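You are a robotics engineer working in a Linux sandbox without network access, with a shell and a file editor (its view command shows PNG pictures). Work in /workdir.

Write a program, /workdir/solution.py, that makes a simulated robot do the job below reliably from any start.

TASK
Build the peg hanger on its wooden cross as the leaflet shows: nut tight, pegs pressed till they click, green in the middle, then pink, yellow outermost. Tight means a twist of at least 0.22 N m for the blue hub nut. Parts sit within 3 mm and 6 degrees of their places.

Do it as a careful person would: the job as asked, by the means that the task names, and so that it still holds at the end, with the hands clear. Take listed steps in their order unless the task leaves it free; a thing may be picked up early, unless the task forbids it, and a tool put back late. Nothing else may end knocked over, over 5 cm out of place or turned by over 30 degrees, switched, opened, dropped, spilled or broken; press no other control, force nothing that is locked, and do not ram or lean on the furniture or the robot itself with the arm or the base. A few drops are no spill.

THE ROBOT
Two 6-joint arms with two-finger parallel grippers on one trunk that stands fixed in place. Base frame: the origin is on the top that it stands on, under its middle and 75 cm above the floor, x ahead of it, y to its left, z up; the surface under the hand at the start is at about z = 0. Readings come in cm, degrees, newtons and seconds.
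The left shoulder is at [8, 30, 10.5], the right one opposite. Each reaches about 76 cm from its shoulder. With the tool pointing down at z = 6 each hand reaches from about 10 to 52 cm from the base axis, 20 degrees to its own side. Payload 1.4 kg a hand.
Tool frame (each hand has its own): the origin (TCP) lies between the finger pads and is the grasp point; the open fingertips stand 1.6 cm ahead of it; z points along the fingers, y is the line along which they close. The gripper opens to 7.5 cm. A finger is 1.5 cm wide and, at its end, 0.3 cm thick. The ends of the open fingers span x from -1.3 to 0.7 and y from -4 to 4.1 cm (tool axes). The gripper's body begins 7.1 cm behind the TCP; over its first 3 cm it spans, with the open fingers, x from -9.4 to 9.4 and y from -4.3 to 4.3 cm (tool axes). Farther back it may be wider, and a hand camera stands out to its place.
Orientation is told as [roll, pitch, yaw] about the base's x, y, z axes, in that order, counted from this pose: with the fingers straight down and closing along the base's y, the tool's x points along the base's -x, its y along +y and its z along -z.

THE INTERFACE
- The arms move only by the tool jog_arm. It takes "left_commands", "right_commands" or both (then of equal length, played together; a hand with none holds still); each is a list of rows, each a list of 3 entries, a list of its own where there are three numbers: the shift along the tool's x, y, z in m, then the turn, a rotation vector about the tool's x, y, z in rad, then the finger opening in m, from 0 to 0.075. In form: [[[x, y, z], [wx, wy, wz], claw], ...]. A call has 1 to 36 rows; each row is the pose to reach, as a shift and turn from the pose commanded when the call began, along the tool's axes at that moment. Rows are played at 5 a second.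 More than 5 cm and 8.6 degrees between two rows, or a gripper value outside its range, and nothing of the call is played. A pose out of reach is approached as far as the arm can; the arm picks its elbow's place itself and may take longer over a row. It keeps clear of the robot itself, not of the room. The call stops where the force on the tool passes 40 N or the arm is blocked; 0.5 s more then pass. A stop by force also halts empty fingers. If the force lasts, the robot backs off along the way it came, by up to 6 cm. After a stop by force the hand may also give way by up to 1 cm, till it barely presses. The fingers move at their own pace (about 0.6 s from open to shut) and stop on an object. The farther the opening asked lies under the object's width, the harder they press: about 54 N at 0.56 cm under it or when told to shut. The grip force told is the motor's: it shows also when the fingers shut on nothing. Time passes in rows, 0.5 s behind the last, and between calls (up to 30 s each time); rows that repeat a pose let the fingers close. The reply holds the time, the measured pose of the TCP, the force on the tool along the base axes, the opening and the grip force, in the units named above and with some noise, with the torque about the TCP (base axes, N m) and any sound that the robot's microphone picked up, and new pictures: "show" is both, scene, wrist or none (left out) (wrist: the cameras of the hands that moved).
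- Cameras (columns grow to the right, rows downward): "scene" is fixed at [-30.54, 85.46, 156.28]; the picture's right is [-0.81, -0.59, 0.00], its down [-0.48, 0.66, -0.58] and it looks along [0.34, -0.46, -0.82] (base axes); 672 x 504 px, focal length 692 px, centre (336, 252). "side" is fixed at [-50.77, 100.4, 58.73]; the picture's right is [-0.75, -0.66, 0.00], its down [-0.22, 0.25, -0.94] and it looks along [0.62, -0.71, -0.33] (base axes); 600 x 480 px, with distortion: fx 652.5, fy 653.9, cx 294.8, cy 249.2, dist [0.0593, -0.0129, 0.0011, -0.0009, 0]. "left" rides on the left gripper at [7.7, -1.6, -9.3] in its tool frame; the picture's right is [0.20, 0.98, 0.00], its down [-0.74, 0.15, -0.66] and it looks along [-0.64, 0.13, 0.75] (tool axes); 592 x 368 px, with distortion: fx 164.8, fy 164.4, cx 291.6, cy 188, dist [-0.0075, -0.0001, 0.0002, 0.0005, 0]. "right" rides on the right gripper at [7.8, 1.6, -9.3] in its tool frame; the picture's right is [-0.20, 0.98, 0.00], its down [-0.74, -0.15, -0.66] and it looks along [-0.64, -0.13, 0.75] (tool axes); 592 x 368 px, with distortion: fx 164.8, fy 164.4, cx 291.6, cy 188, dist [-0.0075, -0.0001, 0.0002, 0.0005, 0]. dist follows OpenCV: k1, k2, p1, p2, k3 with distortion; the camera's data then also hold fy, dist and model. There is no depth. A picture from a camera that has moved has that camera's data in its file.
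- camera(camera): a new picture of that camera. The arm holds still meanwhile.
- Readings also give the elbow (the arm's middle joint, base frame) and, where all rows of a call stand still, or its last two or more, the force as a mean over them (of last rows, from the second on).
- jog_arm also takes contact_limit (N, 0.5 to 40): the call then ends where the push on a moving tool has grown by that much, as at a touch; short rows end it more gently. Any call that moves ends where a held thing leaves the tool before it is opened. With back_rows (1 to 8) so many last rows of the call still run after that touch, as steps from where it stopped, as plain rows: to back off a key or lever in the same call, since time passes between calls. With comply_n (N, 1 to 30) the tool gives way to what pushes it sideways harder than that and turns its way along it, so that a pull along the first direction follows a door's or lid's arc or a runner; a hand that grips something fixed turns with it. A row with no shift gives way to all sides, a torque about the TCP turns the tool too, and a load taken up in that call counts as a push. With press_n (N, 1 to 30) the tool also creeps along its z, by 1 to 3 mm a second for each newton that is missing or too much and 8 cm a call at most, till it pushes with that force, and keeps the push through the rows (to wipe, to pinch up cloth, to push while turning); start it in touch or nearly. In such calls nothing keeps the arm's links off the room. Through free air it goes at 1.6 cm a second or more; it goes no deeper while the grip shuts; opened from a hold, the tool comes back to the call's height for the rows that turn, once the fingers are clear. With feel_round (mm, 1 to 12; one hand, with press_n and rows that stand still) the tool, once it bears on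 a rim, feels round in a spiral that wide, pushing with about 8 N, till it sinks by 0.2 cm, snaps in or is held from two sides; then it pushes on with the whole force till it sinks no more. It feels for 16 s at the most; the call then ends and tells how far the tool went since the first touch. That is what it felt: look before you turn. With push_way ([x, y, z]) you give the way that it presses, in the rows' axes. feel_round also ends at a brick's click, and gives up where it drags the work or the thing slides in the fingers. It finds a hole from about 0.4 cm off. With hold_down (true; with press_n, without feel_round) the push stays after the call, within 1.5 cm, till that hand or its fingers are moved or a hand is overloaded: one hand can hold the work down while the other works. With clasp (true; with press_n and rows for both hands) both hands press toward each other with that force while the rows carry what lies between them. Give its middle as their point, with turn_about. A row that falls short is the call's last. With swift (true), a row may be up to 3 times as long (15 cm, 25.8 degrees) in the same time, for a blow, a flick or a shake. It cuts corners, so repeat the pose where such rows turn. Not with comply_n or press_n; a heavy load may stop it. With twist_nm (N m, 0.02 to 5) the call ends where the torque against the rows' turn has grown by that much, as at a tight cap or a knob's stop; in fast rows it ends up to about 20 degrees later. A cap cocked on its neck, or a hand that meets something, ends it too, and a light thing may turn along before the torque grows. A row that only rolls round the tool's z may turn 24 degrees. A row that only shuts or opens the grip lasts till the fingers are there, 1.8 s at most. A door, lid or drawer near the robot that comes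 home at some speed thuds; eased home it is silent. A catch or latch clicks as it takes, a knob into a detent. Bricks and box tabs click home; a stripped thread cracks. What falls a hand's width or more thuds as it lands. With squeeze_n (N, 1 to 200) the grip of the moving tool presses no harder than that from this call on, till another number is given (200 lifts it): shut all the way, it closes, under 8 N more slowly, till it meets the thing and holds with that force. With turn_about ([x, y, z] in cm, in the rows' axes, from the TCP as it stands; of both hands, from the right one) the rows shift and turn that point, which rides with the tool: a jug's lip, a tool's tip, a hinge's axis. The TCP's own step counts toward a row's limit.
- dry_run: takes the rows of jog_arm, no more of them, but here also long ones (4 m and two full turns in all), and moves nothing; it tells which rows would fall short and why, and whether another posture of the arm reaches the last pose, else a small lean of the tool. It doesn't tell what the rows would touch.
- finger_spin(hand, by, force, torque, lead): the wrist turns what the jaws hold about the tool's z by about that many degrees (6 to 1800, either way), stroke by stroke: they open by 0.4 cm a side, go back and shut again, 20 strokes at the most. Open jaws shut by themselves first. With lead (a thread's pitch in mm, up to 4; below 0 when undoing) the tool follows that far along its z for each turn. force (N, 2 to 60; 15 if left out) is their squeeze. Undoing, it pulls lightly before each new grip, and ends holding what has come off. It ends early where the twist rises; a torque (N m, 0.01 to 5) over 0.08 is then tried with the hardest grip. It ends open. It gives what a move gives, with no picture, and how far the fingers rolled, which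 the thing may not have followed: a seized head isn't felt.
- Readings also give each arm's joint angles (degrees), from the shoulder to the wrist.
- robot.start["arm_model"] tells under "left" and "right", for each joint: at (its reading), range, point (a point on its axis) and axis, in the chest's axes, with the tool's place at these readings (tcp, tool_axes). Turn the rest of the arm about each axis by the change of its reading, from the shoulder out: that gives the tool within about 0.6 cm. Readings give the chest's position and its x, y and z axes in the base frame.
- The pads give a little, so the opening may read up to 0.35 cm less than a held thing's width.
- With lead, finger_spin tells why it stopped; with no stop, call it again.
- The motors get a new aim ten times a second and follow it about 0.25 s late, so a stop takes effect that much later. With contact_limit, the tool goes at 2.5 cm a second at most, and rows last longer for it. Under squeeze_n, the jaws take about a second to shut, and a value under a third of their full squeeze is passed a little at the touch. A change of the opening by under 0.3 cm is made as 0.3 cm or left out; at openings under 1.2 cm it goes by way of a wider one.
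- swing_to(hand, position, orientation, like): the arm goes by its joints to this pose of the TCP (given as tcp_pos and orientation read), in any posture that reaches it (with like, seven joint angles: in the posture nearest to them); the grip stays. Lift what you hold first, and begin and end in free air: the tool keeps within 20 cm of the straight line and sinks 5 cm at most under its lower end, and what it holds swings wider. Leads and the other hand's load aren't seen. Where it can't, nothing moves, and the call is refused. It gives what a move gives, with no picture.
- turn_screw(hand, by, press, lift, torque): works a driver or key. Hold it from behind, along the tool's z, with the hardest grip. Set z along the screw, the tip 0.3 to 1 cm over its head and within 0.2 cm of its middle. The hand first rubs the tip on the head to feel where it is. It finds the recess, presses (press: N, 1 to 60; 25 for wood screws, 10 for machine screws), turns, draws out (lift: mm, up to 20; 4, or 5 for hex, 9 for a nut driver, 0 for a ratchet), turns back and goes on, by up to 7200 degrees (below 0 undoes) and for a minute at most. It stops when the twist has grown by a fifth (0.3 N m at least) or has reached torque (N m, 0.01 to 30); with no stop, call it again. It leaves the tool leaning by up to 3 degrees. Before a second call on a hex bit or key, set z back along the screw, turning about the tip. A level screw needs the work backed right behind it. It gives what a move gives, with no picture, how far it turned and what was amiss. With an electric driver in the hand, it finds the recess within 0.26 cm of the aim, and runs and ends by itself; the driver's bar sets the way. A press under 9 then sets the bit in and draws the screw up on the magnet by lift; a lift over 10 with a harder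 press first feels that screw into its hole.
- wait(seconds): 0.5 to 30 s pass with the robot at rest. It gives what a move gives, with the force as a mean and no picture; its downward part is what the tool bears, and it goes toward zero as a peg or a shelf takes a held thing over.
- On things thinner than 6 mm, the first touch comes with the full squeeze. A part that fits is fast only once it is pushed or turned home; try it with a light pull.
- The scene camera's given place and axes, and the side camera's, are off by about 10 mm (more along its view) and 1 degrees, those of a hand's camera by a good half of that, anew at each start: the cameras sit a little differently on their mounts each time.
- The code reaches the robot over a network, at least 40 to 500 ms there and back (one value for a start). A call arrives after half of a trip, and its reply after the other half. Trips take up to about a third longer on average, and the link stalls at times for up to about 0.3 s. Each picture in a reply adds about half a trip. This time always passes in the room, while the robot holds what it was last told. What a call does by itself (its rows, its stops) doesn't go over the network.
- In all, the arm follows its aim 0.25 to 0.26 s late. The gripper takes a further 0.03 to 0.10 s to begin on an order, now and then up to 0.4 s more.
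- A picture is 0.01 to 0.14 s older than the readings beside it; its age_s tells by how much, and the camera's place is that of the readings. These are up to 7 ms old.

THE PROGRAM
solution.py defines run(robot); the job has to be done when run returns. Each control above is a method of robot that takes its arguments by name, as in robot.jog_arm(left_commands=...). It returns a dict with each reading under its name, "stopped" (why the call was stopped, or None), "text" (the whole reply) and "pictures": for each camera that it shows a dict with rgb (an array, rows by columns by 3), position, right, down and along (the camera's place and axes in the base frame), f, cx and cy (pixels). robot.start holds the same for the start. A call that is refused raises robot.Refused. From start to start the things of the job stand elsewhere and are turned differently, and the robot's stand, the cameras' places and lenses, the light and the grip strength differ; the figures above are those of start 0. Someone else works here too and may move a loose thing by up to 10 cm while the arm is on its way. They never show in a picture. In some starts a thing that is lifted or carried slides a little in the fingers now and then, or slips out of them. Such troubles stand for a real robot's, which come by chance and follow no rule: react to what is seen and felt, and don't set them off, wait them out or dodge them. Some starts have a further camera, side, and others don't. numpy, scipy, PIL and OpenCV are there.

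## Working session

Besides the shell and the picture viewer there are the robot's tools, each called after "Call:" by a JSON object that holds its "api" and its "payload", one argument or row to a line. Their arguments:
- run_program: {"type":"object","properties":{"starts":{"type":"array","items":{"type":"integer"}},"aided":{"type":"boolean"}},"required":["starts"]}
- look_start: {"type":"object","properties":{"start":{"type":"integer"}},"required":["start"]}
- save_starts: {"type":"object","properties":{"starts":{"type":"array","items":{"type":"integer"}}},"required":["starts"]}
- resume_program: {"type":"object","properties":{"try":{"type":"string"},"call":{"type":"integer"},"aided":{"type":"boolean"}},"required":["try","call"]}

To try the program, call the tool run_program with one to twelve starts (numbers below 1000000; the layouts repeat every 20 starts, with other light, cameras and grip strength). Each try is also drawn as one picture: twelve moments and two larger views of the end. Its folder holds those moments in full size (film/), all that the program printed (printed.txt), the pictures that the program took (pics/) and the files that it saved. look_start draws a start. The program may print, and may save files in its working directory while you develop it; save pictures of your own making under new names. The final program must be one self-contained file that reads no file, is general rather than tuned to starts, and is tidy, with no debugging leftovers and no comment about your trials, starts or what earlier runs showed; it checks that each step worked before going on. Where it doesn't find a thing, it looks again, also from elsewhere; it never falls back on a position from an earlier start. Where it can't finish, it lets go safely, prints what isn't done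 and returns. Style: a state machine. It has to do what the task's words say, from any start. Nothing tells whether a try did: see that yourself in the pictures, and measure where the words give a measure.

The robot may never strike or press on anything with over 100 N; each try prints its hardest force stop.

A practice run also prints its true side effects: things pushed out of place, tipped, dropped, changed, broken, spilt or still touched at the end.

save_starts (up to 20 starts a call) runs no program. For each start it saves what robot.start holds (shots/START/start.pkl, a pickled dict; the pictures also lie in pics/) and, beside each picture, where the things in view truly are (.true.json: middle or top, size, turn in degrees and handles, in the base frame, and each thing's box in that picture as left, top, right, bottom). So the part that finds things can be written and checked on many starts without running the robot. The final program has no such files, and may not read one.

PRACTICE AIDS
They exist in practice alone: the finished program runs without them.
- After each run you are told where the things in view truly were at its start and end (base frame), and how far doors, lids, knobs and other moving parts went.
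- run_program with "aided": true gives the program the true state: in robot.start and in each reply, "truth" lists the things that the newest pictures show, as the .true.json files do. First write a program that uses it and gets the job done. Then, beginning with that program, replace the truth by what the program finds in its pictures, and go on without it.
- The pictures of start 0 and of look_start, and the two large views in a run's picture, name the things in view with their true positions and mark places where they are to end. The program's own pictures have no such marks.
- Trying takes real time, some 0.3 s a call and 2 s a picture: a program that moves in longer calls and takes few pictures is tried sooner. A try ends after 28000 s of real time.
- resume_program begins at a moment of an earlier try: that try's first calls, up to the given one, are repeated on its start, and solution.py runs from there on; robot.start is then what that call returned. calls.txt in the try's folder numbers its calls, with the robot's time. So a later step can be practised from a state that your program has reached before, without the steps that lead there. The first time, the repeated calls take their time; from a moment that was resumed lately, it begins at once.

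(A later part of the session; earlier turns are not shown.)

```bash
cd /workdir && cat src/20_kin.py src/35_find.py
```

```text
# ---------------------------------------------------------------------------
# Kinematics of one arm, in the frame of its shoulder's swing axis
# ---------------------------------------------------------------------------
SHOULDER_OFFSET, UPPER_ARM, FOREARM, FOREARM_OFFSET = 2.0, 26.4, 24.5, 6.0
WRIST, HAND, CRANK = 7.39, 16.64, 4.41
JOINT_AXES = np.array([EZ, EY, EY, EY, -EX, EZ])
JOINT_SKEWS = [np.pad(np.cross(np.eye(3), axis), (0, 1)) for axis in JOINT_AXES]
JOINT_OFFSETS = np.array([(0, 0, 0), (SHOULDER_OFFSET, 0, 0), (0, 0, UPPER_ARM),
                          (-FOREARM_OFFSET, 0, FOREARM), (0, 0, WRIST), (0, 0, 0)])
JOINT_LOW = np.array([-140, -80, 29, -86, -80, -115])
JOINT_HIGH = np.array([140, 110, 160, 87, 80, 115])
JOINT_STIFFNESS = np.array([80, 80, 80, 10, 10, 10])  # N m per radian


def joints_for(tools):
    """Joint angles (degrees) of one tool pose or of a stack of them; NaN where out of reach."""
    x, z = tools[..., :3, 0], tools[..., :3, 2]
    wrist = tools[..., :3, 3] - HAND * z - CRANK * x
    swing = np.arctan2(wrist[..., 1], wrist[..., 0])
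    out = np.stack([np.cos(swing), np.sin(swing), 0 * swing], -1)
    pitch = np.arctan2((z * out).sum(-1), z[..., 2]) % (2 * np.pi)
    r = np.hypot(wrist[..., 0], wrist[..., 1]) - SHOULDER_OFFSET - WRIST * np.sin(pitch)
    h = wrist[..., 2] - WRIST * np.cos(pitch)
    fore = np.hypot(FOREARM, FOREARM_OFFSET)
    cosine = (r * r + h * h - UPPER_ARM ** 2 - fore ** 2) / (2 * UPPER_ARM * fore)
    bend = np.where(np.abs(cosine) < 1, np.arccos(np.clip(cosine, -1, 1)), np.nan)
    shoulder = np.arctan2(r, h) - np.arctan2(fore * np.sin(bend), UPPER_ARM + fore * np.cos(bend))
    elbow = bend + np.arctan2(FOREARM_OFFSET, FOREARM)
    sideways = np.arcsin(np.clip((z * np.cross(EZ, out)).sum(-1), -1, 1))
    zero = np.cos(pitch)[..., None] * out - np.sin(pitch)[..., None] * EZ
    roll = np.arctan2((x * np.cross(z, zero)).sum(-1), (x * zero).sum(-1))
    return np.degrees(np.stack([swing, shoulder, elbow, pitch - shoulder - elbow, sideways, roll], -1))


def leeway(joints):
    """Degrees that the tightest joint has left; negative where a pose is out of reach."""
    return np.nan_to_num(np.minimum(joints - JOINT_LOW, JOINT_HIGH - joints).min(-1), nan=-99)


def chain(joints):
    """Frames of the six joints and of the tool, for one set of angles or for a stack."""
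    frame, frames = np.eye(4), []
    for k in range(6):
        a, skew = np.radians(joints[..., k, None, None]), JOINT_SKEWS[k]
        frame = frame @ (pose(JOINT_OFFSETS[k]) + np.sin(a) * skew + (1 - np.cos(a)) * (skew @ skew))
        frames.append(frame)
    return frames + [frame @ pose((CRANK, 0, HAND))]


def flex(joints, point):
    """Degrees by which the joints have to be told farther, per newton, to push straight down.

    `point`, in the tool's frame, is where the push acts.
    """
    frames = chain(joints)
    at = frames[6][..., :3, :3] @ point + frames[6][..., :3, 3]
    levers = [(np.cross(EZ, at - f[..., :3, 3]) * (f[..., :3, :3] @ axis)).sum(-1) for f, axis in zip(frames, JOINT_AXES)]
    return np.degrees(np.stack(levers, -1) / 100 / JOINT_STIFFNESS)


def gravity_torques(joints):
    """About what each joint bears of the arm's own weight (N m)."""
    frames = chain(joints)
    at = np.stack([f[..., :3, 3] for f in frames], -2)
    weights = [(1, 0.12, (at[..., 1, :] + at[..., 2, :]) / 2), (2, 0.10, (at[..., 2, :] + at[..., 3, :]) / 2),
               (3, 0.085, at[..., 4, :]), (5, 0.07, at[..., 5, :] + 7 * frames[5][..., :3, 2])]
    return np.stack([sum(w * (np.cross(EZ, p - at[..., k, :]) * (frames[k][..., :3, :3] @ JOINT_AXES[k])).sum(-1)
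                         for link, w, p in weights if link >= k) for k in range(6)], -1)


class Calibration:
    """Kalman filter for where the tool truly is, in the board's frame, at given joint readings.

    Its state: six joint offsets, six joint compliances, and small poses of base and tool.
    """
    DOUBT = np.r_[[1.5, 1.5, 1.5, 2.0, 2.5, 2.0], [0.0, 0.2, 0.3, 1.0, 3.0, 0.0],
                  [3.0, 3.0, 0.2], np.radians([0.7, 0.9, 3.0]), [0.15] * 3, np.radians([0.4] * 3)]
    PLAY = np.r_[[0.07] * 3, np.radians([0.15, 0.15, 0.25])]

    def __init__(self, base, joints):
        """The readings are taken to be right within millimetres in position, but not in angle."""
        self.origin = base
        self.state, self.doubt = np.zeros(24), np.diag(self.DOUBT ** 2)
        slope = self._slope(joints)[:3]
        slope[:, 12:18] = 0
        gain = self.doubt @ slope.T @ np.linalg.inv(slope @ self.doubt @ slope.T + np.eye(3) * 0.5 ** 2)
        self.doubt = self.doubt - gain @ slope @ self.doubt

    def base(self, state=None):
        return self.origin @ from_twist((self.state if state is None else state)[12:18])

    def frames(self, joints, state=None):
        x = self.state if state is None else state
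        frames = [self.base(x) @ f for f in chain(joints + x[:6] + x[6:12] * gravity_torques(joints))]
        return frames[:6] + [frames[6] @ from_twist(x[18:])]

    def tool(self, joints, state=None):
        return self.frames(joints, state)[6]

    def joints(self, tools):
        """The joint readings at which the tool has these true poses."""
        joints = free = joints_for(inverse(self.base()) @ tools @ inverse(from_twist(self.state[18:]))) - self.state[:6]
        for _ in range(2):
            joints = free - self.state[6:12] * gravity_torques(np.nan_to_num(joints))
        return joints

    def _slope(self, joints):
        back = inverse(self.tool(joints))
        return np.array([to_twist(back @ self.tool(joints, self.state + d)) for d in np.eye(24) * 1e-4]).T * 1e4

    def info(self, joints):
        """How well the tool's pose is known at these readings, about its own axes."""
        slope = self._slope(joints)
        return np.linalg.inv(slope @ self.doubt @ slope.T + np.diag(self.PLAY ** 2))

    def learn(self, joints, seen, info):
        """Take in a fit of the tool's pose that had this filter's own forecast as its prior."""
        forecast = self.info(joints)
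        gain = self.doubt @ self._slope(joints).T @ forecast
        self.state = self.state + gain @ to_twist(inverse(self.tool(joints)) @ seen)
        self.doubt = (self.doubt - gain @ (np.linalg.inv(forecast) - np.linalg.inv(info)) @ gain.T
                      + np.diag((0.004 * self.DOUBT) ** 2))
# ---------------------------------------------------------------------------
# Vision: finding things without a close guess
# ---------------------------------------------------------------------------
def board_guesses(pictures, count=4):
    """Likely poses of the board in the robot's frame, from the colours around its outline."""
    marks = [((x, y, MAT_TOP), MAT) for x in np.linspace(-11.5, 11.5, 7) for y in np.linspace(-34, 34, 18)
             if abs(y) > 14 or abs(x) > 5]
    marks += [((x, y, 0), TABLE) for x in (-19, -15.5, 15.3) for y in np.linspace(-36, 36, 19)]
    marks += [((x, y, 0), TABLE) for x in np.linspace(-14, 6, 8) for y in (-42, -38, 38, 42)]
    marks += [((x, y, HUB_TOP), BLUE) for r in (1.5, 3.5) for x, y in arc(0, 0, r)]
    marks += [(apply(q, (r, 0, z)), WOOD) for q in QUARTERS for r in (6, 8.5, 11) for z in (3, 6.5)]
    points, colours = np.array([m[0] for m in marks], float), np.array([m[1] for m in marks])
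    grid = np.array(list(itertools.product(np.arange(20, 48, 1.25), np.arange(-22, 28, 1.25))))
    maps = [cv2.GaussianBlur(p.chance_map(2), None, 1.5) for p in pictures]
    scored = []
    for yaw in np.arange(-30, 31, 3):
        world = points @ rot(EZ, yaw).T + np.c_[grid, 0 * grid[:, 0]][:, None]
        score = np.zeros(len(grid))
        for picture, chance in zip(pictures, maps):
            pixels = picture.pixels(world)
            shown = picture.inside(pixels, 1)
            cell = np.where(shown[..., None], pixels / 2, 0).astype(int)
            here = chance[cell[..., 1], cell[..., 0]]
            right = np.take_along_axis(here, colours[None, :, None], 2)[..., 0]
            wrong = here[..., :WHITE].sum(2) - right
            score += (shown * (right - 1.5 * wrong)).sum(1)
        scored += [(s, x, y, yaw) for s, (x, y) in zip(score, grid)]
    guesses = []
    for _, x, y, yaw in sorted(scored, reverse=True)[:2000]:
        place = pose((x, y, 0), rot(EZ, yaw))
        if len(guesses) < count and all(max(np.divide(gap(place, g), (3, 7))) > 1 for g in guesses):
            guesses.append(place)
    return guesses


def colour_search(picture, others, place, info, seed):
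    """Pose of the board near `place` whose colours agree best with the picture.

    `info` tells how well `place` is known, about the axes of the frame that it is given in.
    """
    random, doubt = np.random.default_rng(seed), np.linalg.inv(info)
    chance = picture.chance_map(2)
    pixels, _, _, _ = picture.marks(others, 2)
    chance[tuple((pixels[:, ::-1] / 2).astype(int).T)] = 0
    worth = 2 * chance - chance[..., :WHITE].sum(2, keepdims=True)
    to_camera, best = inverse(picture.pose), np.zeros((1, 6))
    for count, scale, blur in ((6000, 1.0, 5), (2500, 0.4, 4), (2000, 0.2, 2.5), (1500, 0.1, 1.5)):
        now = from_twist(best[0]) @ place
        _, points, colour, _ = picture.marks([(BOARD, now), (HUB, now), (ROOM, now)], 7)
        chosen = np.concatenate([random.permutation(np.flatnonzero(colour == c))[:n]
                                 for c, n in ((TABLE, 100), (MAT, 150), (WOOD, 100), (BLUE, 50))])
        points = apply(inverse(from_twist(best[0])), points[chosen])
        twists = best[random.integers(len(best), size=count)] + scale * random.multivariate_normal(
            np.zeros(6), doubt, count)
        turns = to_camera[:3, :3] @ Rotation.from_rotvec(twists[:, 3:]).as_matrix()
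        pixels = picture.project(points @ turns.transpose(0, 2, 1) + apply(to_camera, twists[:, None, :3]))
        shown = picture.inside(pixels, 1)
        cell = np.where(shown[..., None], pixels / 2, 0).astype(int)
        smooth = ndimage.gaussian_filter(worth, (blur, blur, 0))
        score = (shown * smooth[cell[..., 1], cell[..., 0], colour[chosen]]).sum(1)
        best = twists[np.argsort(((twists @ info) * twists).sum(1) - score)[:25]]
    return from_twist(best[0]) @ place


class Evidence:
    """Where one picture shows a colour that the known bodies don't account for."""
    STEP = 3

    def __init__(self, picture, bodies, colour):
        self.picture = picture
        grid = np.stack(np.meshgrid(*(np.arange(0.0, n, self.STEP) for n in picture.size)), -1)
        depth, shown, _ = (a.reshape(grid.shape[:2]) for a in picture.render(bodies, grid.reshape(-1, 2)))
        self.depth = ndimage.median_filter(depth, 3)
        chance = picture.chance_map()
        self.worth = chance[..., colour] + chance[..., BLUE:DARK].sum(2) - 1
        rows, columns = (np.round(np.arange(n) / self.STEP).astype(int).clip(0, m - 1)
                         for n, m in zip(self.worth.shape, shown.shape))
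        taken = ndimage.binary_dilation(np.isin(shown, (colour, DARK, OTHER)))[rows][:, columns]
        self.worth[taken] = np.minimum(self.worth[taken], 0)
        self.ground = self.depth[rows][:, columns]

    def seeds(self):
        """Rays that show the colour, and where they end on the known bodies."""
        rows, columns = np.nonzero(ndimage.binary_opening(self.worth > 0.5, np.ones((2, 2))) & (self.ground < 75))
        rays = self.picture.rays(np.c_[columns, rows])
        ends = self.picture.pose[:3, 3] + rays * self.ground[rows, columns, None]
        return rays[rays[:, 2] < -0.2], ends[rays[:, 2] < -0.2]

    def vote(self, points, worth):
        """The worth at each of these points; nothing where it is hidden or out of the picture."""
        pixels = self.picture.pixels(points)
        shown = self.picture.inside(pixels, 2)
        pixels[~shown] = 0
        cell = np.round(pixels).astype(int)
        shown &= np.linalg.norm(points - self.picture.pose[:3, 3], axis=-1) < self.ground[cell[..., 1], cell[..., 0]] + 0.3
        return shown * sample(worth, pixels)

    def strike(self, points, radius):
        """Forget what shows within `radius` cm of these points."""
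        mask = np.zeros(self.worth.shape, np.uint8)
        for x, y, z in apply(inverse(self.picture.pose), points):
            if z > 3:
                centre = self.picture.project(np.array([x, y, z]))
                cv2.circle(mask, np.round(centre).astype(int).tolist(), int(radius * self.picture.focal[0] / z + 1.5), 1, -1)
        self.worth[mask > 0] = np.minimum(self.worth[mask > 0], 0)


def part_guess(kind, evidence, random):
    """The pose of a part of this kind that covers the most of the colour left; None without any."""
    rays, ends = (np.vstack(a) for a in zip(*(e.seeds() for e in evidence)))
    if len(rays) < 20:
        return None
    core, rests, count = kind.core - kind.middle, np.array(kind.rests), 5000
    tilts = random.normal(size=(count, 3)) * random.choice((0.03, 0.15, 1.0), (count, 1)) * (1, 1, 0)
    turns = (Rotation.from_rotvec(tilts) * Rotation.from_rotvec(random.uniform(-np.pi, np.pi, (count, 1)) * EZ)
             ).as_matrix() @ rests[random.integers(-4, len(rests), count).clip(0)]
    spokes, seeds = core @ turns.transpose(0, 2, 1), random.integers(len(rays), size=count)
    anchors = spokes[np.arange(count), random.integers(len(core), size=count)]
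    heights = anchors[:, 2] - spokes[:, :, 2].min(1) + random.uniform(0.3, 1.6, count)
    middles = ends[seeds] + rays[seeds] * (heights / rays[seeds, 2])[:, None] - anchors
    for blur, scatter in ((2.5, 0.7), (1.8, 0.4), (1.2, 0.25), (0.8, 0.12), (0.8, 0)):
        points = core @ turns.transpose(0, 2, 1) + middles[:, None]
        score = sum(e.vote(points, cv2.GaussianBlur(e.worth, None, blur)).mean(1) for e in evidence)
        score += 0.3 * (turns[:, 2] @ kind.ups.T).max(1)
        order = np.argsort(-score)
        best = order[np.linalg.norm(middles[order] - middles[order[0]], axis=1) < 4][:25]
        chosen = np.r_[best, random.choice(best, 700)]
        noise = random.normal(size=(len(chosen), 6)) * scatter * (np.arange(len(chosen)) >= len(best))[:, None]
        middles, turns = middles[chosen] + noise[:, :3], Rotation.from_rotvec(noise[:, 3:] / 4).as_matrix() @ turns[chosen]
    return pose(middles[0], turns[0]) @ pose(-kind.middle)


def fit_part(kind, pictures, bodies, place, info, frame=None, reaches=(8, 4, 2.5), start=None):
    """Fit one part, among other bodies, to pictures that are posed in the board's frame."""
    return Fit([(picture, bodies + picture.hands) for picture in pictures], [(kind.shape, pose())],
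               place, info, frame, reaches, spacing=2, start=start)


def settled(kind, place, bodies):
    """The nearest pose in which a part rests on what lies under it."""
    own = kind.shape.points[::2]
    ceiling = apply(place, own)[:, 2] + 0.5
    up = place[:3, :3] @ kind.ups[(kind.ups @ place[2, :3]).argmax()]
    place = turned(place, apply(place, kind.middle), np.cross(up, EZ) + 1e-9, angle(up, EZ))
    for _ in range(3):
        points, middle = apply(place, own), apply(place, kind.middle)
        rays = unit(points - middle - 300 * EZ)
        floor = middle[2] + 300 + rays[:, 2] * trace(bodies, middle + 300 * EZ, rays)[0]
        floor = np.where(floor < ceiling, floor, floor.clip(max=MAT_TOP)).clip(0) + 0.05
        rises = np.c_[np.ones(len(own)), np.cross(points - middle, EZ)[:, :2]]
        x = optimize.linprog((1, 0, 0), -rises, points[:, 2] - floor, bounds=[(None, None)] + [(-0.2, 0.2)] * 2).x
        place = pose(middle) @ from_twist(np.r_[0, 0, x, 0]) @ pose(-middle) @ place
    return place


def levelled(kind, place):
    """A pose rolled about the part's long axis till one of the faces that it rests on looks down."""
    rolled = (turned(place, apply(place, kind.middle), place[:3, :3] @ kind.axis, roll)
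              for roll in sorted(range(-45, 46, 3), key=abs))
    return max(rolled, key=lambda like: round(kind.restfulness(like), 6))


def best_likeness(kind, pictures, bodies, place, trusted=False):
    """The best fit among the poses in which a loose part looks much as it does at `place`.

    Poses at rest are preferred. A `trusted` place is preferred too, and its height is kept.
    """
    def fit(start, rests):
        info = spread((0.5, 0.5, 0.05), (1, 1, 6)) if rests or trusted else spread(0.5, 6)
        new = fit_part(kind, pictures, bodies, start, info, pose(apply(start, kind.middle)), (4, 2) if rests else (5, 2.5))
        same = trusted and gap(nearest_alike(kind, new.place, place), place)[1] < 25
        return new.score + 0.03 * (rests + same) + 0.05 * min(new.place[2, 2], 0) + 0.3 * kind.restfulness(new.place), new

    fits = sorted((fit(levelled(kind, place @ like), False) for like in kind.likes), key=lambda pair: -pair[0])
    fits += [fit(settled(kind, new.place, bodies), True) for _, new in fits[:4]]
    return max(fits, key=lambda pair: pair[0])[1]


def find_parts(kind, count, pictures, bodies):
    """Poses of up to `count` parts of this kind that the pictures show besides the known bodies."""
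    evidence = [Evidence(picture, bodies + picture.hands, kind.colour) for picture in pictures]
    random, found = np.random.default_rng(len(bodies)), []
    for _ in range(count + 4):
        guess = part_guess(kind, evidence, random) if len(found) < count else None
        if guess is None:
            break
        fit = best_likeness(kind, pictures, bodies + [(kind.shape, place) for place in found], guess)
        core = apply(fit.place, kind.core)[None]
        votes = sorted(e.vote(core, e.worth).mean() for e in evidence)
        real = fit.support > 0.55 and fit.hits > 30 and votes[-2] > 0.2
        if real:
            found.append(fit.place)
        for e in evidence:
            e.strike(apply(fit.place if real else guess, kind.core), 1.0 if real else 0.5)
    return found
```

```bash
cd /workdir && cat src/40_hand.py
```

```text
# ---------------------------------------------------------------------------
# One arm with its gripper and camera
# ---------------------------------------------------------------------------
LINK_BALLS, ARMS_APART, OPEN, SHUT = 12, 2.5, 7.5, 0.0


class Trouble(Exception):
    """A step went wrong; the state machine decides how to go on."""


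class NoWay(Trouble):
    """A hand can't get to a pose; it is still in free air."""


class Hand:
    def __init__(self, cell, side):
        self.cell, self.side = cell, side
        start = cell.readings
        chest = pose(start['chest position'], np.array(start['chest axes']).T)
        self.shoulder = chest @ pose((*start['arm_model'][side]['point'][0][:2], 0))
        self.home = np.array([40.0 if side == 'left' else -40.0, -10, 85, 80, 0, 0])
        self.mount = inverse(self.read()) @ Picture(start['pictures'][side]).told
        self.mount_info, self.balance = spread(0.6, 0.6), np.zeros(3)
        self.calibration, self.bias = None, np.eye(4)
        self.opening, self.shot = OPEN, start['pictures'][side]
        self.part, self.grip = None, None
        self.shunned = []  # tool poses at which something has gone wrong

    # --- where it is -------------------------------------------------------
    def reading(self, name):
        return self.cell.readings[f'{self.side}_{name}']

    def read(self):
        turn = Rotation.from_euler('xyz', self.reading('orientation'), degrees=True).as_matrix()
        return pose(self.reading('tcp_pos'), turn @ TOOL_DOWN)

    def joints(self):
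        return joints_for(inverse(self.shoulder) @ self.read())

    def tool(self):
        return self.calibration.tool(self.joints()) @ self.bias

    def joints_at(self, tools):
        return self.calibration.joints(tools @ inverse(self.bias))

    def held(self):
        return self.tool() @ self.grip

    def holds(self, width):
        """Whether its fingers are shut on something about this wide."""
        return self.opening == SHUT and -0.4 < self.reading('width') - width < 0.3

    def gripper(self):
        return gripper_shape(round(self.reading('width'), 2))

    def bodies(self):
        """Gripper and links as they show in pictures."""
        return [(self.gripper(), self.tool())] + list(zip(LINKS, self.calibration.frames(self.joints())))

    def load(self, tool):
        return [(self.part.kind.shape, tool @ self.grip)] if self.part else []

    def balls(self, joints, width, loaded=False):
        """Centres (poses by balls by 3) and radii of the balls that cover hand, camera and links."""
        frames, (lens, back) = self.calibration.frames(joints), apply(self.mount, np.outer((-1.2, -3.2), EZ))
        bracket = [(*(back * (share, share, 1)), 1.3) for share in (0.25, 0.6)]
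        balls = [gripper_balls(round(width, 1)), [(*lens, 1.7), (*back, 1.7)], bracket]
        if loaded and self.part:
            own = np.array(self.part.kind.balls, float)
            balls.append(np.c_[apply(self.grip, own[:, :3]), own[:, 3]])
        balls, at = np.vstack(balls), [f[:, None, :3, 3] for f in frames]
        links = [at[k] + (at[k + 1] - at[k]) * s for k in (1, 2, 3) for s in (0.1, 0.4, 0.7, 1)]
        centres = np.concatenate([balls[:, :3] @ frames[6][:, :3, :3].transpose(0, 2, 1) + at[6]] + links, 1)
        return centres, np.r_[balls[:, 3], np.full(LINK_BALLS, 4.8)]

    def free(self, joints, obstacles, width, loaded=False, rises=(0,)):
        """Free space (cm) around each ball at each of these joint readings, and the balls."""
        centres, radii = self.balls(joints, width, loaded)
        free = np.min([obstacles.distance(centres + rise * EZ) for rise in rises], 0)
        foot = self.calibration.base()[:3, 3] - np.outer((0, 4, 8), EZ)
        own = np.concatenate([centres[:, -LINK_BALLS:-LINK_BALLS + 4], np.tile(foot, (len(joints), 1, 1))], 1)
        near = np.linalg.norm(centres[:, :-LINK_BALLS, None] - own[:, None], axis=3).min(2) - 5.2
        free[:, :-LINK_BALLS] = np.minimum(free[:, :-LINK_BALLS], near)
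        return free - radii, centres, radii

    def apart(self, joints, width, other_joints=None):
        """Least room to spare toward the other arm, as it stands or at each of `other_joints`."""
        other = self.cell.other(self)
        centres, radii = self.balls(joints, width, True)
        theirs, sizes = other.balls(other.joints()[None] if other_joints is None else other_joints,
                                    other.reading('width'), True)
        mine, big = ((r > 1) | (np.arange(len(r)) % 6 == 0) for r in (radii, sizes))
        both = radii[mine, None] + sizes[big] + self.cell.arms_apart
        return np.min([(np.linalg.norm(centres[:, mine, None] - there[big], axis=3) - both).min((1, 2))
                       for there in theirs], 0)

    def clearance(self, joints, obstacles, width, other_joints=None):
        """Least free space at each of these joint readings, with its load and the other arm."""
        return np.minimum(self.free(joints, obstacles, width, True)[0].min(1), self.apart(joints, width, other_joints))

    def spare(self, tools, obstacles, width):
        """Least free space on the way down to each pose; finger tips may come nearer than the rest."""
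        free, _, radii = self.free(self.joints_at(tools), obstacles, width, rises=(0, 1, 2.2, 3.5))
        return (free * np.where(radii < 0.2, 6, np.where(radii < 1.2, 2, 1))).min(1)

    def effort(self, tools, force=0):
        """Cost of working at each pose, lifting off it and pressing down there; inf where it can't."""
        lean = np.degrees(np.arccos(np.clip(-tools[..., 2, 2], -1, 1)))
        costs, upright = np.full(lean.shape, np.inf), lean < 62
        joints = self.joints_at(tools[upright])
        room = np.min([leeway(joints), 1.5 + leeway(self.joints_at(shifted(tools[upright], 1.6 * EZ))),
                       2 + leeway(joints + force * flex(joints, 0.8 * EZ))], 0)
        stretch = (65 - joints[:, 2]).clip(0) / 25
        costs[upright] = np.where(room > 2, lean[upright] / 30 + 5 / np.maximum(room, 2) + stretch, np.inf)
        for tool in self.shunned:
            off = ((tools - tool) ** 2).sum(-2)
            costs += 3 * np.exp(-off[..., :3].sum(-1) / 0.3 - off[..., 3] / 4)
        return costs

    def raised(self, tool, rise):
        """The pose `rise` above a pose, leaning outward by as little as the arm's reach asks for."""
        tips = apply(tool, (0, 0, 1.2))
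        axis = np.cross(tips - self.calibration.base()[:3, 3], EZ)
        tools = shifted(np.array([turned(tool, tips, axis, lean) for lean in range(0, 31, 2)]), rise * EZ)
        return tools[np.minimum(leeway(self.joints_at(tools)), 1).argmax()]

    # --- seeing ------------------------------------------------------------
    def picture(self):
        """The newest picture of its camera, posed in the tool's frame."""
        if self.shot is None:
            self.jog([np.zeros(6)], [self])
        picture = Picture(self.shot, self.balance)
        picture.pose = self.mount
        return picture

    def find_mount(self):
        """Correct the camera's place on the hand by the outline of the fingers."""
        picture, fits = self.picture(), []
        for shift in ((0, 0, 0), (0.8, 0, 0), (-0.8, 0, 0), (0, 0.8, 0), (0, -0.8, 0)):
            fits.append(Fit([(picture, [])], [(self.gripper(), pose())], pose(), self.mount_info, self.mount,
                            (20, 12, 6, 3, 2), start=pose(shift)))
            if fits[-1].support > 0.85:
                break
        fit = max(fits, key=lambda f: f.support)
        if fit.support > 0.6:
            self.mount, self.mount_info = inverse(fit.place) @ self.mount, fit.info
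        return fit.support > 0.6

    def look(self, lost=False):
        """Take a picture, locate the tool by the board in it, and pose it in the board's frame."""
        picture, joints, other = self.picture(), self.joints(), self.cell.other(self)
        forecast, info = inverse(self.calibration.tool(joints)), self.calibration.info(joints)
        own = [(self.gripper(), pose())] + self.load(pose())
        group = self.cell.bodies() + other.bodies() + other.load(other.tool())
        fit, start = None, forecast
        for attempt in range(3 if lost else 2):
            if lost:
                start = colour_search(picture, own, forecast, info / 1.5, attempt)
            picture.rebalance(own + [(shape, start @ place) for shape, place in group])
            reaches = (16, 10, 6, 3, 2) if lost or attempt else (7, 3.5, 2)
            new = Fit([(picture, own)], group, forecast, info, pose(), reaches, start=start)
            fit = new if fit is None or new.hits > fit.hits else fit
            if fit.support > 0.7:
                break
        picture.located = fit.support > (0.7 if lost else 0.5) and fit.hits > (200 if lost else 40)
        if picture.located:
            self.calibration.learn(joints, inverse(fit.place), fit.info)
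            self.bias = inverse(fit.place @ self.calibration.tool(joints))
            self.balance = picture.balance
        picture.pose, picture.hands = self.tool() @ self.mount, self.bodies() + other.bodies()
        self.shot = None
        return picture

    # --- moving ------------------------------------------------------------
    def jog(self, twists, show=(), **options):
        """Play rows that count from the commanded pose; returns whether a twist ended them.

        The hands in `show` take a picture afterwards.
        """
        def rows(hand):
            return [[(x[:3] / 100).tolist(), x[3:].tolist(), hand.opening / 100] for x in np.array(twists) * (hand is self)]

        commands = {f'{hand.side}_commands': rows(hand) for hand in (self, *show)}
        reply = self.cell.call('jog_arm', show='wrist' if show else 'none', **commands, **options)
        if 'meet the other arm' in reply['text']:
            self.cell.arms_apart = min(self.cell.arms_apart + ARMS_APART, 4 * ARMS_APART)
            raise NoWay('the arms have come too near each other')
        stopped = reply['stopped']
        if stopped and not ('twist_nm' in options and 'torque grew' in stopped):
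            raise Trouble(stopped)
        return bool(stopped)

    def play(self, path, show=(), **options):
        """Run through these joint readings; returns whether a twist ended that."""
        if np.isnan(path).any():
            raise NoWay(f'a pose is out of the {self.side} hand\'s reach')
        targets = list(self.shoulder @ chain(np.vstack([path] + [path[-1]] * bool(show)))[-1])
        while targets:
            back = inverse(self.read())
            twists = [to_twist(back @ target) for target in targets[:36]]
            twists[1:] = itertools.takewhile(lambda x: np.linalg.norm(x[3:]) < 2.6, twists[1:])
            targets = targets[len(twists):]
            if self.jog(twists, () if targets else show, **options):
                return True
        return False

    def glide(self, target, step=1.5, show=(), **options):
        """Move straight to a true pose of the tool, `step` cm a row."""
        now = self.tool()
        length, turn = gap(now, target)
        count, twist = int(max(length / step, turn / 5)) + 1, to_twist(inverse(now) @ target)
        tools = np.array([now @ from_twist(twist * k / count) for k in range(1, count + 1)])
        self.play(self.joints_at(tools), show, **options)

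    def settle(self, target, tolerance):
        """Correct what the soft joints have left of a move; returns by how much it is still off."""
        for _ in range(2):
            if gap(self.tool(), target)[0] > tolerance:
                self.glide(target)
        return gap(self.tool(), target)[0]

    def fingers(self, opening, squeeze=200):
        self.opening = opening
        self.jog([np.zeros(6)], squeeze_n=squeeze)

    def push(self, point, forces, until=lambda: False):
        """Bear straight down at a point with each force in turn, then take the force off again."""
        joints = self.joints()
        give, borne = flex(joints, apply(inverse(self.tool()), point)), 0
        for force in [*forces, 0]:
            if force and until():
                continue
            ramp = np.linspace(borne, force, 2 + int(abs(force - borne) / 4))
            tools = chain(joints + np.outer(np.r_[ramp, force], give))[-1]
            self.jog([to_twist(inverse(tools[0]) @ tool) for tool in tools[1:]])
            borne = force

    def exits(self, joints):
        """Ways up from these joint readings, ever higher: straight at first, then by the shoulder."""
        tool, ways = self.calibration.tool(joints), [[joints]]
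        for above in self.joints_at(np.array([self.raised(tool, rise) for rise in (3.5, 7)])):
            if leeway(above) > -0.9:
                ways.append(ways[-1] + [above])
        lifted = [ways[-1][-1] - lift * np.eye(6)[1] for lift in (8, 16, 27, 40)]
        return ways + [ways[-1] + [above] for above in lifted if above[1] > JOINT_LOW[1]]

    def route(self, goal):
        """Joint readings, a row apart, that lead to `goal` clear of everything."""
        start, obstacles = self.joints(), self.cell.obstacles()
        width, best = max(self.opening, self.reading('width')), None
        ends = self.clearance(np.array([start, goal]), obstacles, width)
        pairs = sorted(itertools.product(enumerate(self.exits(start)), enumerate(self.exits(goal))),
                       key=lambda pair: pair[0][0] + pair[1][0])
        for via, ((_, up), (_, down)) in itertools.product(([], [self.home]), pairs):
            stops = up + via + down[::-1]
            path = np.vstack([np.linspace(a, b, 2 + int(np.abs((b - a) * (1, 1, 1, 0.6, 0.6, 0.3)).max() / 1.5))[1:]
                              for a, b in zip(stops, stops[1:])])
            steps = np.diff(self.balls(np.vstack([start, path]), width, True)[0][:, :-LINK_BALLS], axis=0)
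            way = np.linalg.norm(steps, axis=2).max(1).cumsum()
            wanted, least = (np.minimum(np.minimum(ends[0] + slope * way, ends[1] + slope * (way[-1] - way)) - 0.2, most)
                             for slope, most in ((0.1, 2.5), (0.03, 1.3)))
            free = self.clearance(path, obstacles, width)
            margin = (free - wanted).min()
            if (free > least - 0.15).all() and (best is None or margin > best[0]):
                best = margin, path, free
            if margin > -0.05:
                break
        if best is None:
            raise NoWay(f'the {self.side} hand finds no clear way')
        _, path, free = best
        tools = chain(np.vstack([start, path]))[-1]
        steps = np.array([gap(a, b) for a, b in zip(tools, tools[1:])])
        rows = np.r_[0, np.maximum(steps[:, 0] / np.clip(1 + free, 1.2, 4.0), steps[:, 1] / 7).cumsum()]
        at = np.linspace(0, rows[-1], int(rows[-1]) + 2)[1:]
        return np.array([np.interp(at, rows, column) for column in np.vstack([start, path]).T]).T

    def go(self, goal, show=()):
        """Go to joint readings through free air, past the other arm as it stands."""
        self.bias = np.eye(4)
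        if self.apart(goal[None], self.opening)[0] < 0:
            raise NoWay(f'the other arm is in the way of the {self.side} hand')
        self.play(np.vstack([self.route(goal), goal]), show)
        if gap(self.tool(), self.calibration.tool(goal))[0] > 4:
            raise NoWay(f'the {self.side} hand has fallen short')

    def rest(self):
        """Draw back to its own side, above the table."""
        self.go(self.home)

    def travel(self, target, show=()):
        """Go to a true pose of the tool; the other hand makes way if it has to."""
        goal = self.calibration.joints(target)
        if leeway(goal) < -0.9:
            raise NoWay(f'a pose is out of the {self.side} hand\'s reach')
        try:
            self.go(goal, show)
        except NoWay:
            self.cell.other(self).rest()
            self.go(goal, show)

    # --- places to look from -----------------------------------------------
    def free_poses(self, tools, order, room, other_joints=None):
        """Those of the numbers in `order` whose poses it reaches with `room` cm to spare all round."""
        joints, obstacles, order = self.joints_at(tools), self.cell.obstacles(), np.array(order, int)
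        for some in batches(order[leeway(joints[order]) > 4], 20):
            yield from some[self.clearance(joints[some], obstacles, self.opening, other_joints) > room]

    def view(self, spot, distance, roll=0, room=2.5):
        """Go to where the camera sees `spot` past the finger tips, and take a picture."""
        out = unit((spot - self.calibration.base()[:3, 3]) * (1, 1, 0))
        choices = [(tilt / 10 + abs(turn - roll) / 20 + (d - distance) / 2,
                    pose(spot, rot(np.cross(out, EZ), tilt) @ rot(EZ, heading(out) - turn) @ TOOL_DOWN) @ pose((0, 0, -d)))
                   for tilt in range(0, 61, 6) for turn in range(-100, 101, 20) for d in distance + np.arange(0, 13, 3)]
        costs, tools = (np.array(column) for column in zip(*choices))
        for k in self.free_poses(tools, np.argsort(costs, kind='stable'), room):
            return self.travel(tools[k], [self])
        raise NoWay(f'the {self.side} hand finds no place to look from')

    def coverage(self, tools, spots):
        """How well (0 to 1) its camera sees each spot from each pose, and along which lines."""
        cameras = tools @ self.mount
        lines = spots - cameras[:, None, :3, 3]
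        rays = unit(lines) @ cameras[:, :3, :3]
        shown = (np.abs(rays[..., :2]) < rays[..., 2:] * (1.55, 0.97)).all(-1)
        shown[shown] = np.isinf(gripper_shape(OPEN).cast(self.mount[:3, 3], rays[shown] @ self.mount[:3, :3].T)[0])
        return shown * np.clip((55 - np.linalg.norm(lines, axis=2)) / 30, 0, 1), unit(lines)

    def overviews(self):
        """Tool poses that it reaches well above its half of the table."""
        tools = []
        for x, y, z in itertools.product((-16, -10, -4, 2, 8), range(8, 45, 6), (15, 20)):
            at = np.array([x, y if self.side == 'left' else -y, z + 4 * (y < 15)])
            out = (at - self.calibration.base()[:3, 3]) * (1, 1, 0)
            tools += [pose(at, rot(np.cross(out, EZ), lean) @ rot(EZ, heading(out) + roll) @ TOOL_DOWN)
                      for lean in (-12, 0, 15, 30) for roll in (-75, -35, 0, 35, 75)]
        return np.array(tools)[leeway(self.joints_at(np.array(tools))) > 5]

    def side_views(self):
        """Tool poses, about the origin, whose camera sees it from the side and beside the fingers."""
        tools = []
        for bearing, off, tilt in itertools.product(range(0, 360, 15), (45, -45), (0, 15, 30)):
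            turn = rot(EZ, bearing + 180 + off) @ rot(EY, -tilt) @ TOOL_DOWN
            tools += [pose(distance * way - turn @ self.mount[:3, 3], turn)
                      for way in (rot(EZ, bearing) @ rot(EY, -rise) @ EX for rise in (12, 22, 32, 42))
                      for distance in (20, 24, 28, 33, 40)]
        return np.array(tools)
```

```bash
cd /workdir && cat src/45_cell.py src/50_plan.py
```

```text
# ---------------------------------------------------------------------------
# The robot and everything that it knows of
# ---------------------------------------------------------------------------
# How a part may have slid between the fingers: along the tool's x and z, and about its y.
SLIDES = ([(0, 0, 0), (0, 0.8, 0)] + [(x, z, 0) for x in (-0.7, 0.7) for z in (0, 1)]
          + [(0, z, turn) for z in (0, 1) for turn in (-12, 12, -25, 25)])


class Cell:
    def __init__(self, robot):
        self.robot, self.readings, self.clicks = robot, robot.start, 0
        self.arms_apart = ARMS_APART  # grows while the robot finds its arms too near each other
        self.hands = [Hand(self, side) for side in ('left', 'right')]
        self.hub = Part(HUB_KIND, pose())
        self.seats = leaflet(Seat(HUB_KIND, None, pose(), self.hub))
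        self.parts = [self.hub]

    def call(self, control, **arguments):
        try:
            self.readings = getattr(self.robot, control)(**arguments)
        except self.robot.Refused as refusal:
            raise Trouble(f'{control} was refused: {refusal}') from refusal
        self.clicks += any(sound in str(self.readings.get('heard')) for sound in ('snap', 'click'))
        for hand in self.hands:
            hand.shot = (self.readings.get('pictures') or {}).get(hand.side)
        return self.readings

    def other(self, hand):
        return self.hands[hand is self.hands[0]]

    def lying(self, without=None):
        held = [hand.part for hand in self.hands]
        return [part for part in self.parts if part is not without and part not in held]

    def loose(self, kind=None):
        seated = [self.hub] + [seat.part for seat in self.seats]
        return [part for part in self.lying() if part not in seated and kind in (None, part.kind)]

    def missing(self, kind):
        return sum(seat.kind is kind for seat in self.seats) - sum(part.kind is kind for part in self.parts)

    def add(self, part):
        """Take note of a part that has been found, loose or on a seat."""
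        self.parts.append(part)
        for seat in self.seats:
            if seat.kind is part.kind and seat.part is None and seat.parent.part and sits(part.place, seat):
                seat.part = part

    def forget(self, part):
        self.parts.remove(part)
        for holder in self.seats + self.hands:
            if holder.part is part:
                holder.part = None

    def bodies(self, without=None):
        """All that shows in pictures but for the robot and its load, the board first."""
        return [(BOARD, pose()), (ROOM, pose())] + [(part.kind.shape, part.place) for part in self.lying(without)]

    def obstacles(self, without=None, ground=True):
        left, right = (hand.calibration.base()[:3, 3] * (1, 1, 0) for hand in self.hands)
        robot = pose((left + right) / 2, rot(EZ, heading(left - right) - 90)) @ pose(-self.hands[0].shoulder[0, 3] * EX)
        blocks = GROUND * ground + FURNITURE + [(robot @ at, size) for at, size in MAST]
        if self.parts == [self.hub]:
            blocks.append(block(-14, 14, -36, 46, 0, 7.7))
        return Obstacles(blocks + [(part.place @ at, size) for part in self.lying(without) for at, size in part.kind.hull])

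    def look(self):
        """Pictures of both hands, but for one that can't be located while the other can."""
        if any(hand.shot is None for hand in self.hands):
            self.hands[0].jog([np.zeros(6)], self.hands)
        pictures = [hand.look() for hand in self.hands]
        return [picture for picture, hand in zip(pictures, self.hands) if picture.located or hand.part] or pictures

    def look_around(self, spots, count, taken):
        """Pictures from the views that add most to what those in the list `taken` show of the spots."""
        views = [(hand, tool) for hand in self.hands for tool in hand.overviews]
        quality, lines = (np.concatenate(a) for a in zip(*(hand.coverage(hand.overviews, spots) for hand in self.hands)))
        gain, pictures = quality.copy(), []
        for k in range(len(taken) + count):
            if k == len(taken):
                taken.append(gain.sum(1).argmax())
            likeness = np.exp(((lines * lines[taken[k]]).sum(2) - 1) / 0.1)
            gain *= 1 - quality[taken[k]] * (0.5 + 0.5 * likeness)
        for hand, tool in (views[k] for k in sorted(taken[-count:], key=lambda k: views[k][1][1, 3])):
            hand.opening = OPEN
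            try:
                hand.travel(tool, [hand])
            except NoWay:
                continue
            pictures.append(hand.look())
        return [picture for picture in pictures if picture.located]

    def measure(self, part, pictures, info, reaches=(8, 4, 2.5)):
        """Fit a lying part near its known place, which is updated if the pictures bear the fit out."""
        bodies = self.bodies(part) + [body for hand in self.hands for body in hand.load(hand.tool())]
        fit = fit_part(part.kind, pictures, bodies, part.place, info, reaches=reaches)
        if fit.good:
            part.place = fit.place
        return fit

    def gauge(self, hand, pictures):
        """Measure how a part sits in the fingers, between which it may have slid; False if it isn't seen."""
        tool, place, bodies = hand.tool(), hand.held(), self.bodies()

        def fit(x, z, turn, doubt):
            info = spread((0.2 * doubt, 0.07, 0.2 * doubt), (1, 3 * doubt, 1))
            return fit_part(hand.part.kind, pictures, bodies, place, info, tool @ pose(0.8 * EZ), (10, 5, 2.5),
                            tool @ pose((x, 0, z), rot(EY, turn)) @ hand.grip)

        best = fit(0, 0, 0, 1)
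        to_beat = best.score + 0.08
        for slide in SLIDES:
            if best.support > 0.75:
                break
            slid = fit(*slide, 4)
            if slid.score > to_beat:
                best, to_beat = slid, slid.score
        if best.good:
            hand.grip = inverse(tool) @ best.place
        return best.good

    def watch(self, worker, tools, kind, places):
        """Have the idle hand look from the side at where a part will be, clear of the worker's poses.

        The last of the poses is that in which the worker is to be watched.
        """
        points = np.vstack([apply(place, kind.core) for place in places])
        hand, spot = self.other(worker), points.mean(0)
        alike = (WHITE, OTHER) if kind.colour == WHITE else (kind.colour,)
        hand.opening = SHUT
        views = np.concatenate([hand.tool()[None], shifted(hand.side_views, spot)])
        cameras = views @ hand.mount
        lines = spot - cameras[:, :3, 3]
        seen = np.einsum('nij,ni->nj', cameras[:, :3, :3], lines)
        costs = (np.linalg.norm(lines, axis=1) / 4 - 3 * np.abs(unit(lines) @ tools[-1][:3, 1])
                 - 2 * unit(lines)[:, 2] - 1.5 * (np.arange(len(views)) == 0))
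        fit = (np.abs(seen[:, :2]) < seen[:, 2:] * (1.4, 0.85)).all(1) & (views[:, 2, 3] > 10.5)
        order = [k for k in np.argsort(costs) if fit[k]]
        bodies = [body for body in self.bodies() if body[1] is not places[0]] + [(gripper_shape(BAR_WIDTH), tools[-1])]
        choices = []
        for k in itertools.islice(hand.free_poses(views, order, 2, worker.joints_at(np.array([worker.tool(), *tools]))), 80):
            sights = points - cameras[k, :3, 3]
            depth, colour, _ = trace(bodies + [(gripper_shape(SHUT), views[k])], cameras[k, :3, 3], unit(sights))
            shown = (depth > np.linalg.norm(sights, axis=1) - 0.5) * np.where(np.isin(colour, alike), 0.3, 1)
            choices.append((costs[k] - 8 * shown.mean(), k))
        for _, k in sorted(choices)[:6]:
            with contextlib.suppress(NoWay):
                return hand.go(hand.calibration.joints(views[k]), self.hands) if k else None
        hand.rest()
# ---------------------------------------------------------------------------
# Choosing grasps
# ---------------------------------------------------------------------------
DETOUR = 14


@dataclass
class Plan:
    """A way to move a part: onto its seat or, without a seat, to a better place on the mat."""
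    cost: float
    hand: Hand
    part: Part
    seat: Seat
    grasp: np.ndarray  # the tool's pose in the part's frame
    width: float
    opening: float
    end: np.ndarray    # the part's pose when it is let go

    def approach(self):
        """The part's poses on the last of its way down."""
        return [shifted(self.end, rise * EZ) for rise in (1.4, 3.5)]


def ways(cell, hand, part, seat, ends, end_costs, margin=2.2):
    """Yields the plans by which this hand can bring a part to one of these poses, easiest first."""
    if hand.part is part:
        costs, grasps, widths = np.zeros(1), inverse(hand.grip)[None], np.array([hand.reading('width')])
    else:
        costs, grasps, widths, proper = part.kind.grasps
        costs = np.where(proper | (seat is None), costs + hand.effort(part.place @ grasps), np.inf)
    pairs = np.argwhere((ends[:, 2, :3] @ grasps[:, :3, 2].T < -0.47) & np.isfinite(costs))
    end, grasp = np.random.default_rng(0).permutation(pairs)[:20000].T
    costs = costs[grasp] + end_costs[end] + hand.effort(ends[end] @ grasps[grasp], part.kind.force if seat else 0)
    order = np.argsort(costs)[:np.isfinite(costs).sum()]
    around, beside, taking = cell.obstacles(), cell.obstacles(part), {}
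    for some in itertools.islice(batches(order, 30), 200):
        plans = []
        for width in np.unique(widths[grasp[some]]):
            same = some[widths[grasp[some]] == width]
            new = [g for g in set(grasp[same]) if g not in taking]
            if new:
                taking.update(zip(new, hand.spare(part.place @ grasps[new], around, width + margin)
                                  if hand.part is not part else [np.inf]))
            same = [k for k in same if taking[grasp[k]] > 0]
            for k, spare in zip(same, hand.spare(ends[end[same]] @ grasps[grasp[same]], beside, width + 0.8) if same else ()):
                if spare > 0:
                    cost = costs[k] + 4 * max(0, 1 - min(spare, taking[grasp[k]])) ** 2
                    plans.append(Plan(cost, hand, part, seat, grasps[grasp[k]], width, min(width + margin, OPEN), ends[end[k]]))
        yield from sorted(plans, key=lambda plan: plan.cost)


def cheapest(plans):
    return min(filter(None, plans), key=lambda plan: plan.cost, default=None)


def direct(cell, hands, part, seat, margin=2.2):
    """The easiest plan that brings a part straight to a seat; None if there is none."""
    ends = seat.place() @ np.array([pose(turn=rot(EZ, yaw)) for yaw in part.kind.yaws])
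    return cheapest(plan for hand in hands for plan in itertools.islice(
        ways(cell, hand, part, seat, ends, np.zeros(len(ends)), margin), 20))


def lay_downs(cell, hands, part, seat, topples, margin):
    """Plans, easiest first, that let a part go on the mat in one of these (cost, turn) leanings.

    Each comes with the pose in which the part would then lie upright.
    """
    kind, middle, obstacles = part.kind, part.kind.middle, cell.obstacles(part, ground=False)
    costs, turns = zip(*topples)
    topples = np.array([pose(middle, turn) @ pose(-middle) for turn in turns])
    topples[:, 2, 3] = -(topples[:, 2, :3] @ kind.shape.corners.T).min(1)
    places = np.array([pose((x, y, MAT_TOP), rot(EZ, yaw)) @ pose(-middle * (1, 1, 0))
                       for x in (-10, -7, -3.5, 3.5, 8) for y in range(-30, 31, 3) for yaw in range(0, 360, 30)])
    ends = places[:, None] @ topples
    points = np.array(kind.core[::2]) @ ends[..., :3, :3].swapaxes(2, 3) + ends[..., None, :3, 3]
    room = obstacles.distance(points).min(2)
    free = (room > 2) & (np.abs(points[..., :2]) < (12, 34.5)).all((2, 3))
    _, grasps, _, proper = kind.grasps
    server = min(cell.hands, key=lambda hand: hand.effort(seat.place() @ grasps[proper], kind.force).min())
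    out = ends[..., :2, 3] - server.calibration.base()[:2, 3]
    costs = (costs + np.abs(np.linalg.norm(out, axis=2) - 32).clip(6) / 4 + 6 / room.clip(2)
             + 3 * (unit(out) * ends[..., :2, 2]).sum(2))
    plans = sorted((plan for hand in hands for plan in itertools.islice(
        ways(cell, hand, part, None, ends[free], costs[free], margin), 60)), key=lambda plan: plan.cost)
    return [(plan, places[np.abs(ends - plan.end).sum((2, 3)).min(1).argmin()]) for plan in plans]


def detour(cell, hands, part, seat, margin=2.2):
    """A plan that lays a part upright on the mat, best where it can then be taken to its seat."""
    plans = lay_downs(cell, hands, part, seat, part.kind.topples, margin)
    for plan, upright in plans[::5]:
        if plan.end[2, 2] > 0.5 and direct(cell, cell.hands, Part(part.kind, upright), seat):
            return plan
    return cheapest(plan for plan, _ in plans)


def relay(cell, hands, part, seat, margin=2.2):
    """A plan that lays a fallen part down anew, its top toward the robot, so that a hand can raise it."""
    turn = rot(EZ, -heading(part.place[:3, 2])) @ part.place[:3, :3]
    return cheapest(plan for plan, _ in lay_downs(cell, hands, part, seat, [(0, turn)], margin))


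def next_plan(cell, seat):
    """The plan for a seat that leaves the fittest parts for the other open seats of its kind."""
    parts = cell.loose(seat.kind)
    seats = [seat] + [s for s in cell.seats if s.kind is seat.kind and s.part is None and s is not seat]
    plans = {(s, part): direct(cell, cell.hands, part, s) for s in seats[:len(parts)] for part in parts}

    def total(order):
        costs = [plans[pair].cost if plans[pair] else DETOUR for pair in zip(seats, order)]
        return sum(costs) + costs[0] / 2

    parts = list(dict.fromkeys(order[0] for order in sorted(itertools.permutations(parts), key=total)))
    margins, fallen = (2.2, 1.2, 0.6), [part for part in parts if part.place[2, 2] < 0.5]
    for margin, part, way in [*itertools.product(margins, parts, (direct, detour)),
                              *itertools.product(margins, fallen, [relay])]:
        plan = way(cell, cell.hands, part, seat, margin)
        if plan:
            return plan
    raise Trouble(f'no {seat.kind.name} lies where a hand can take it')
```

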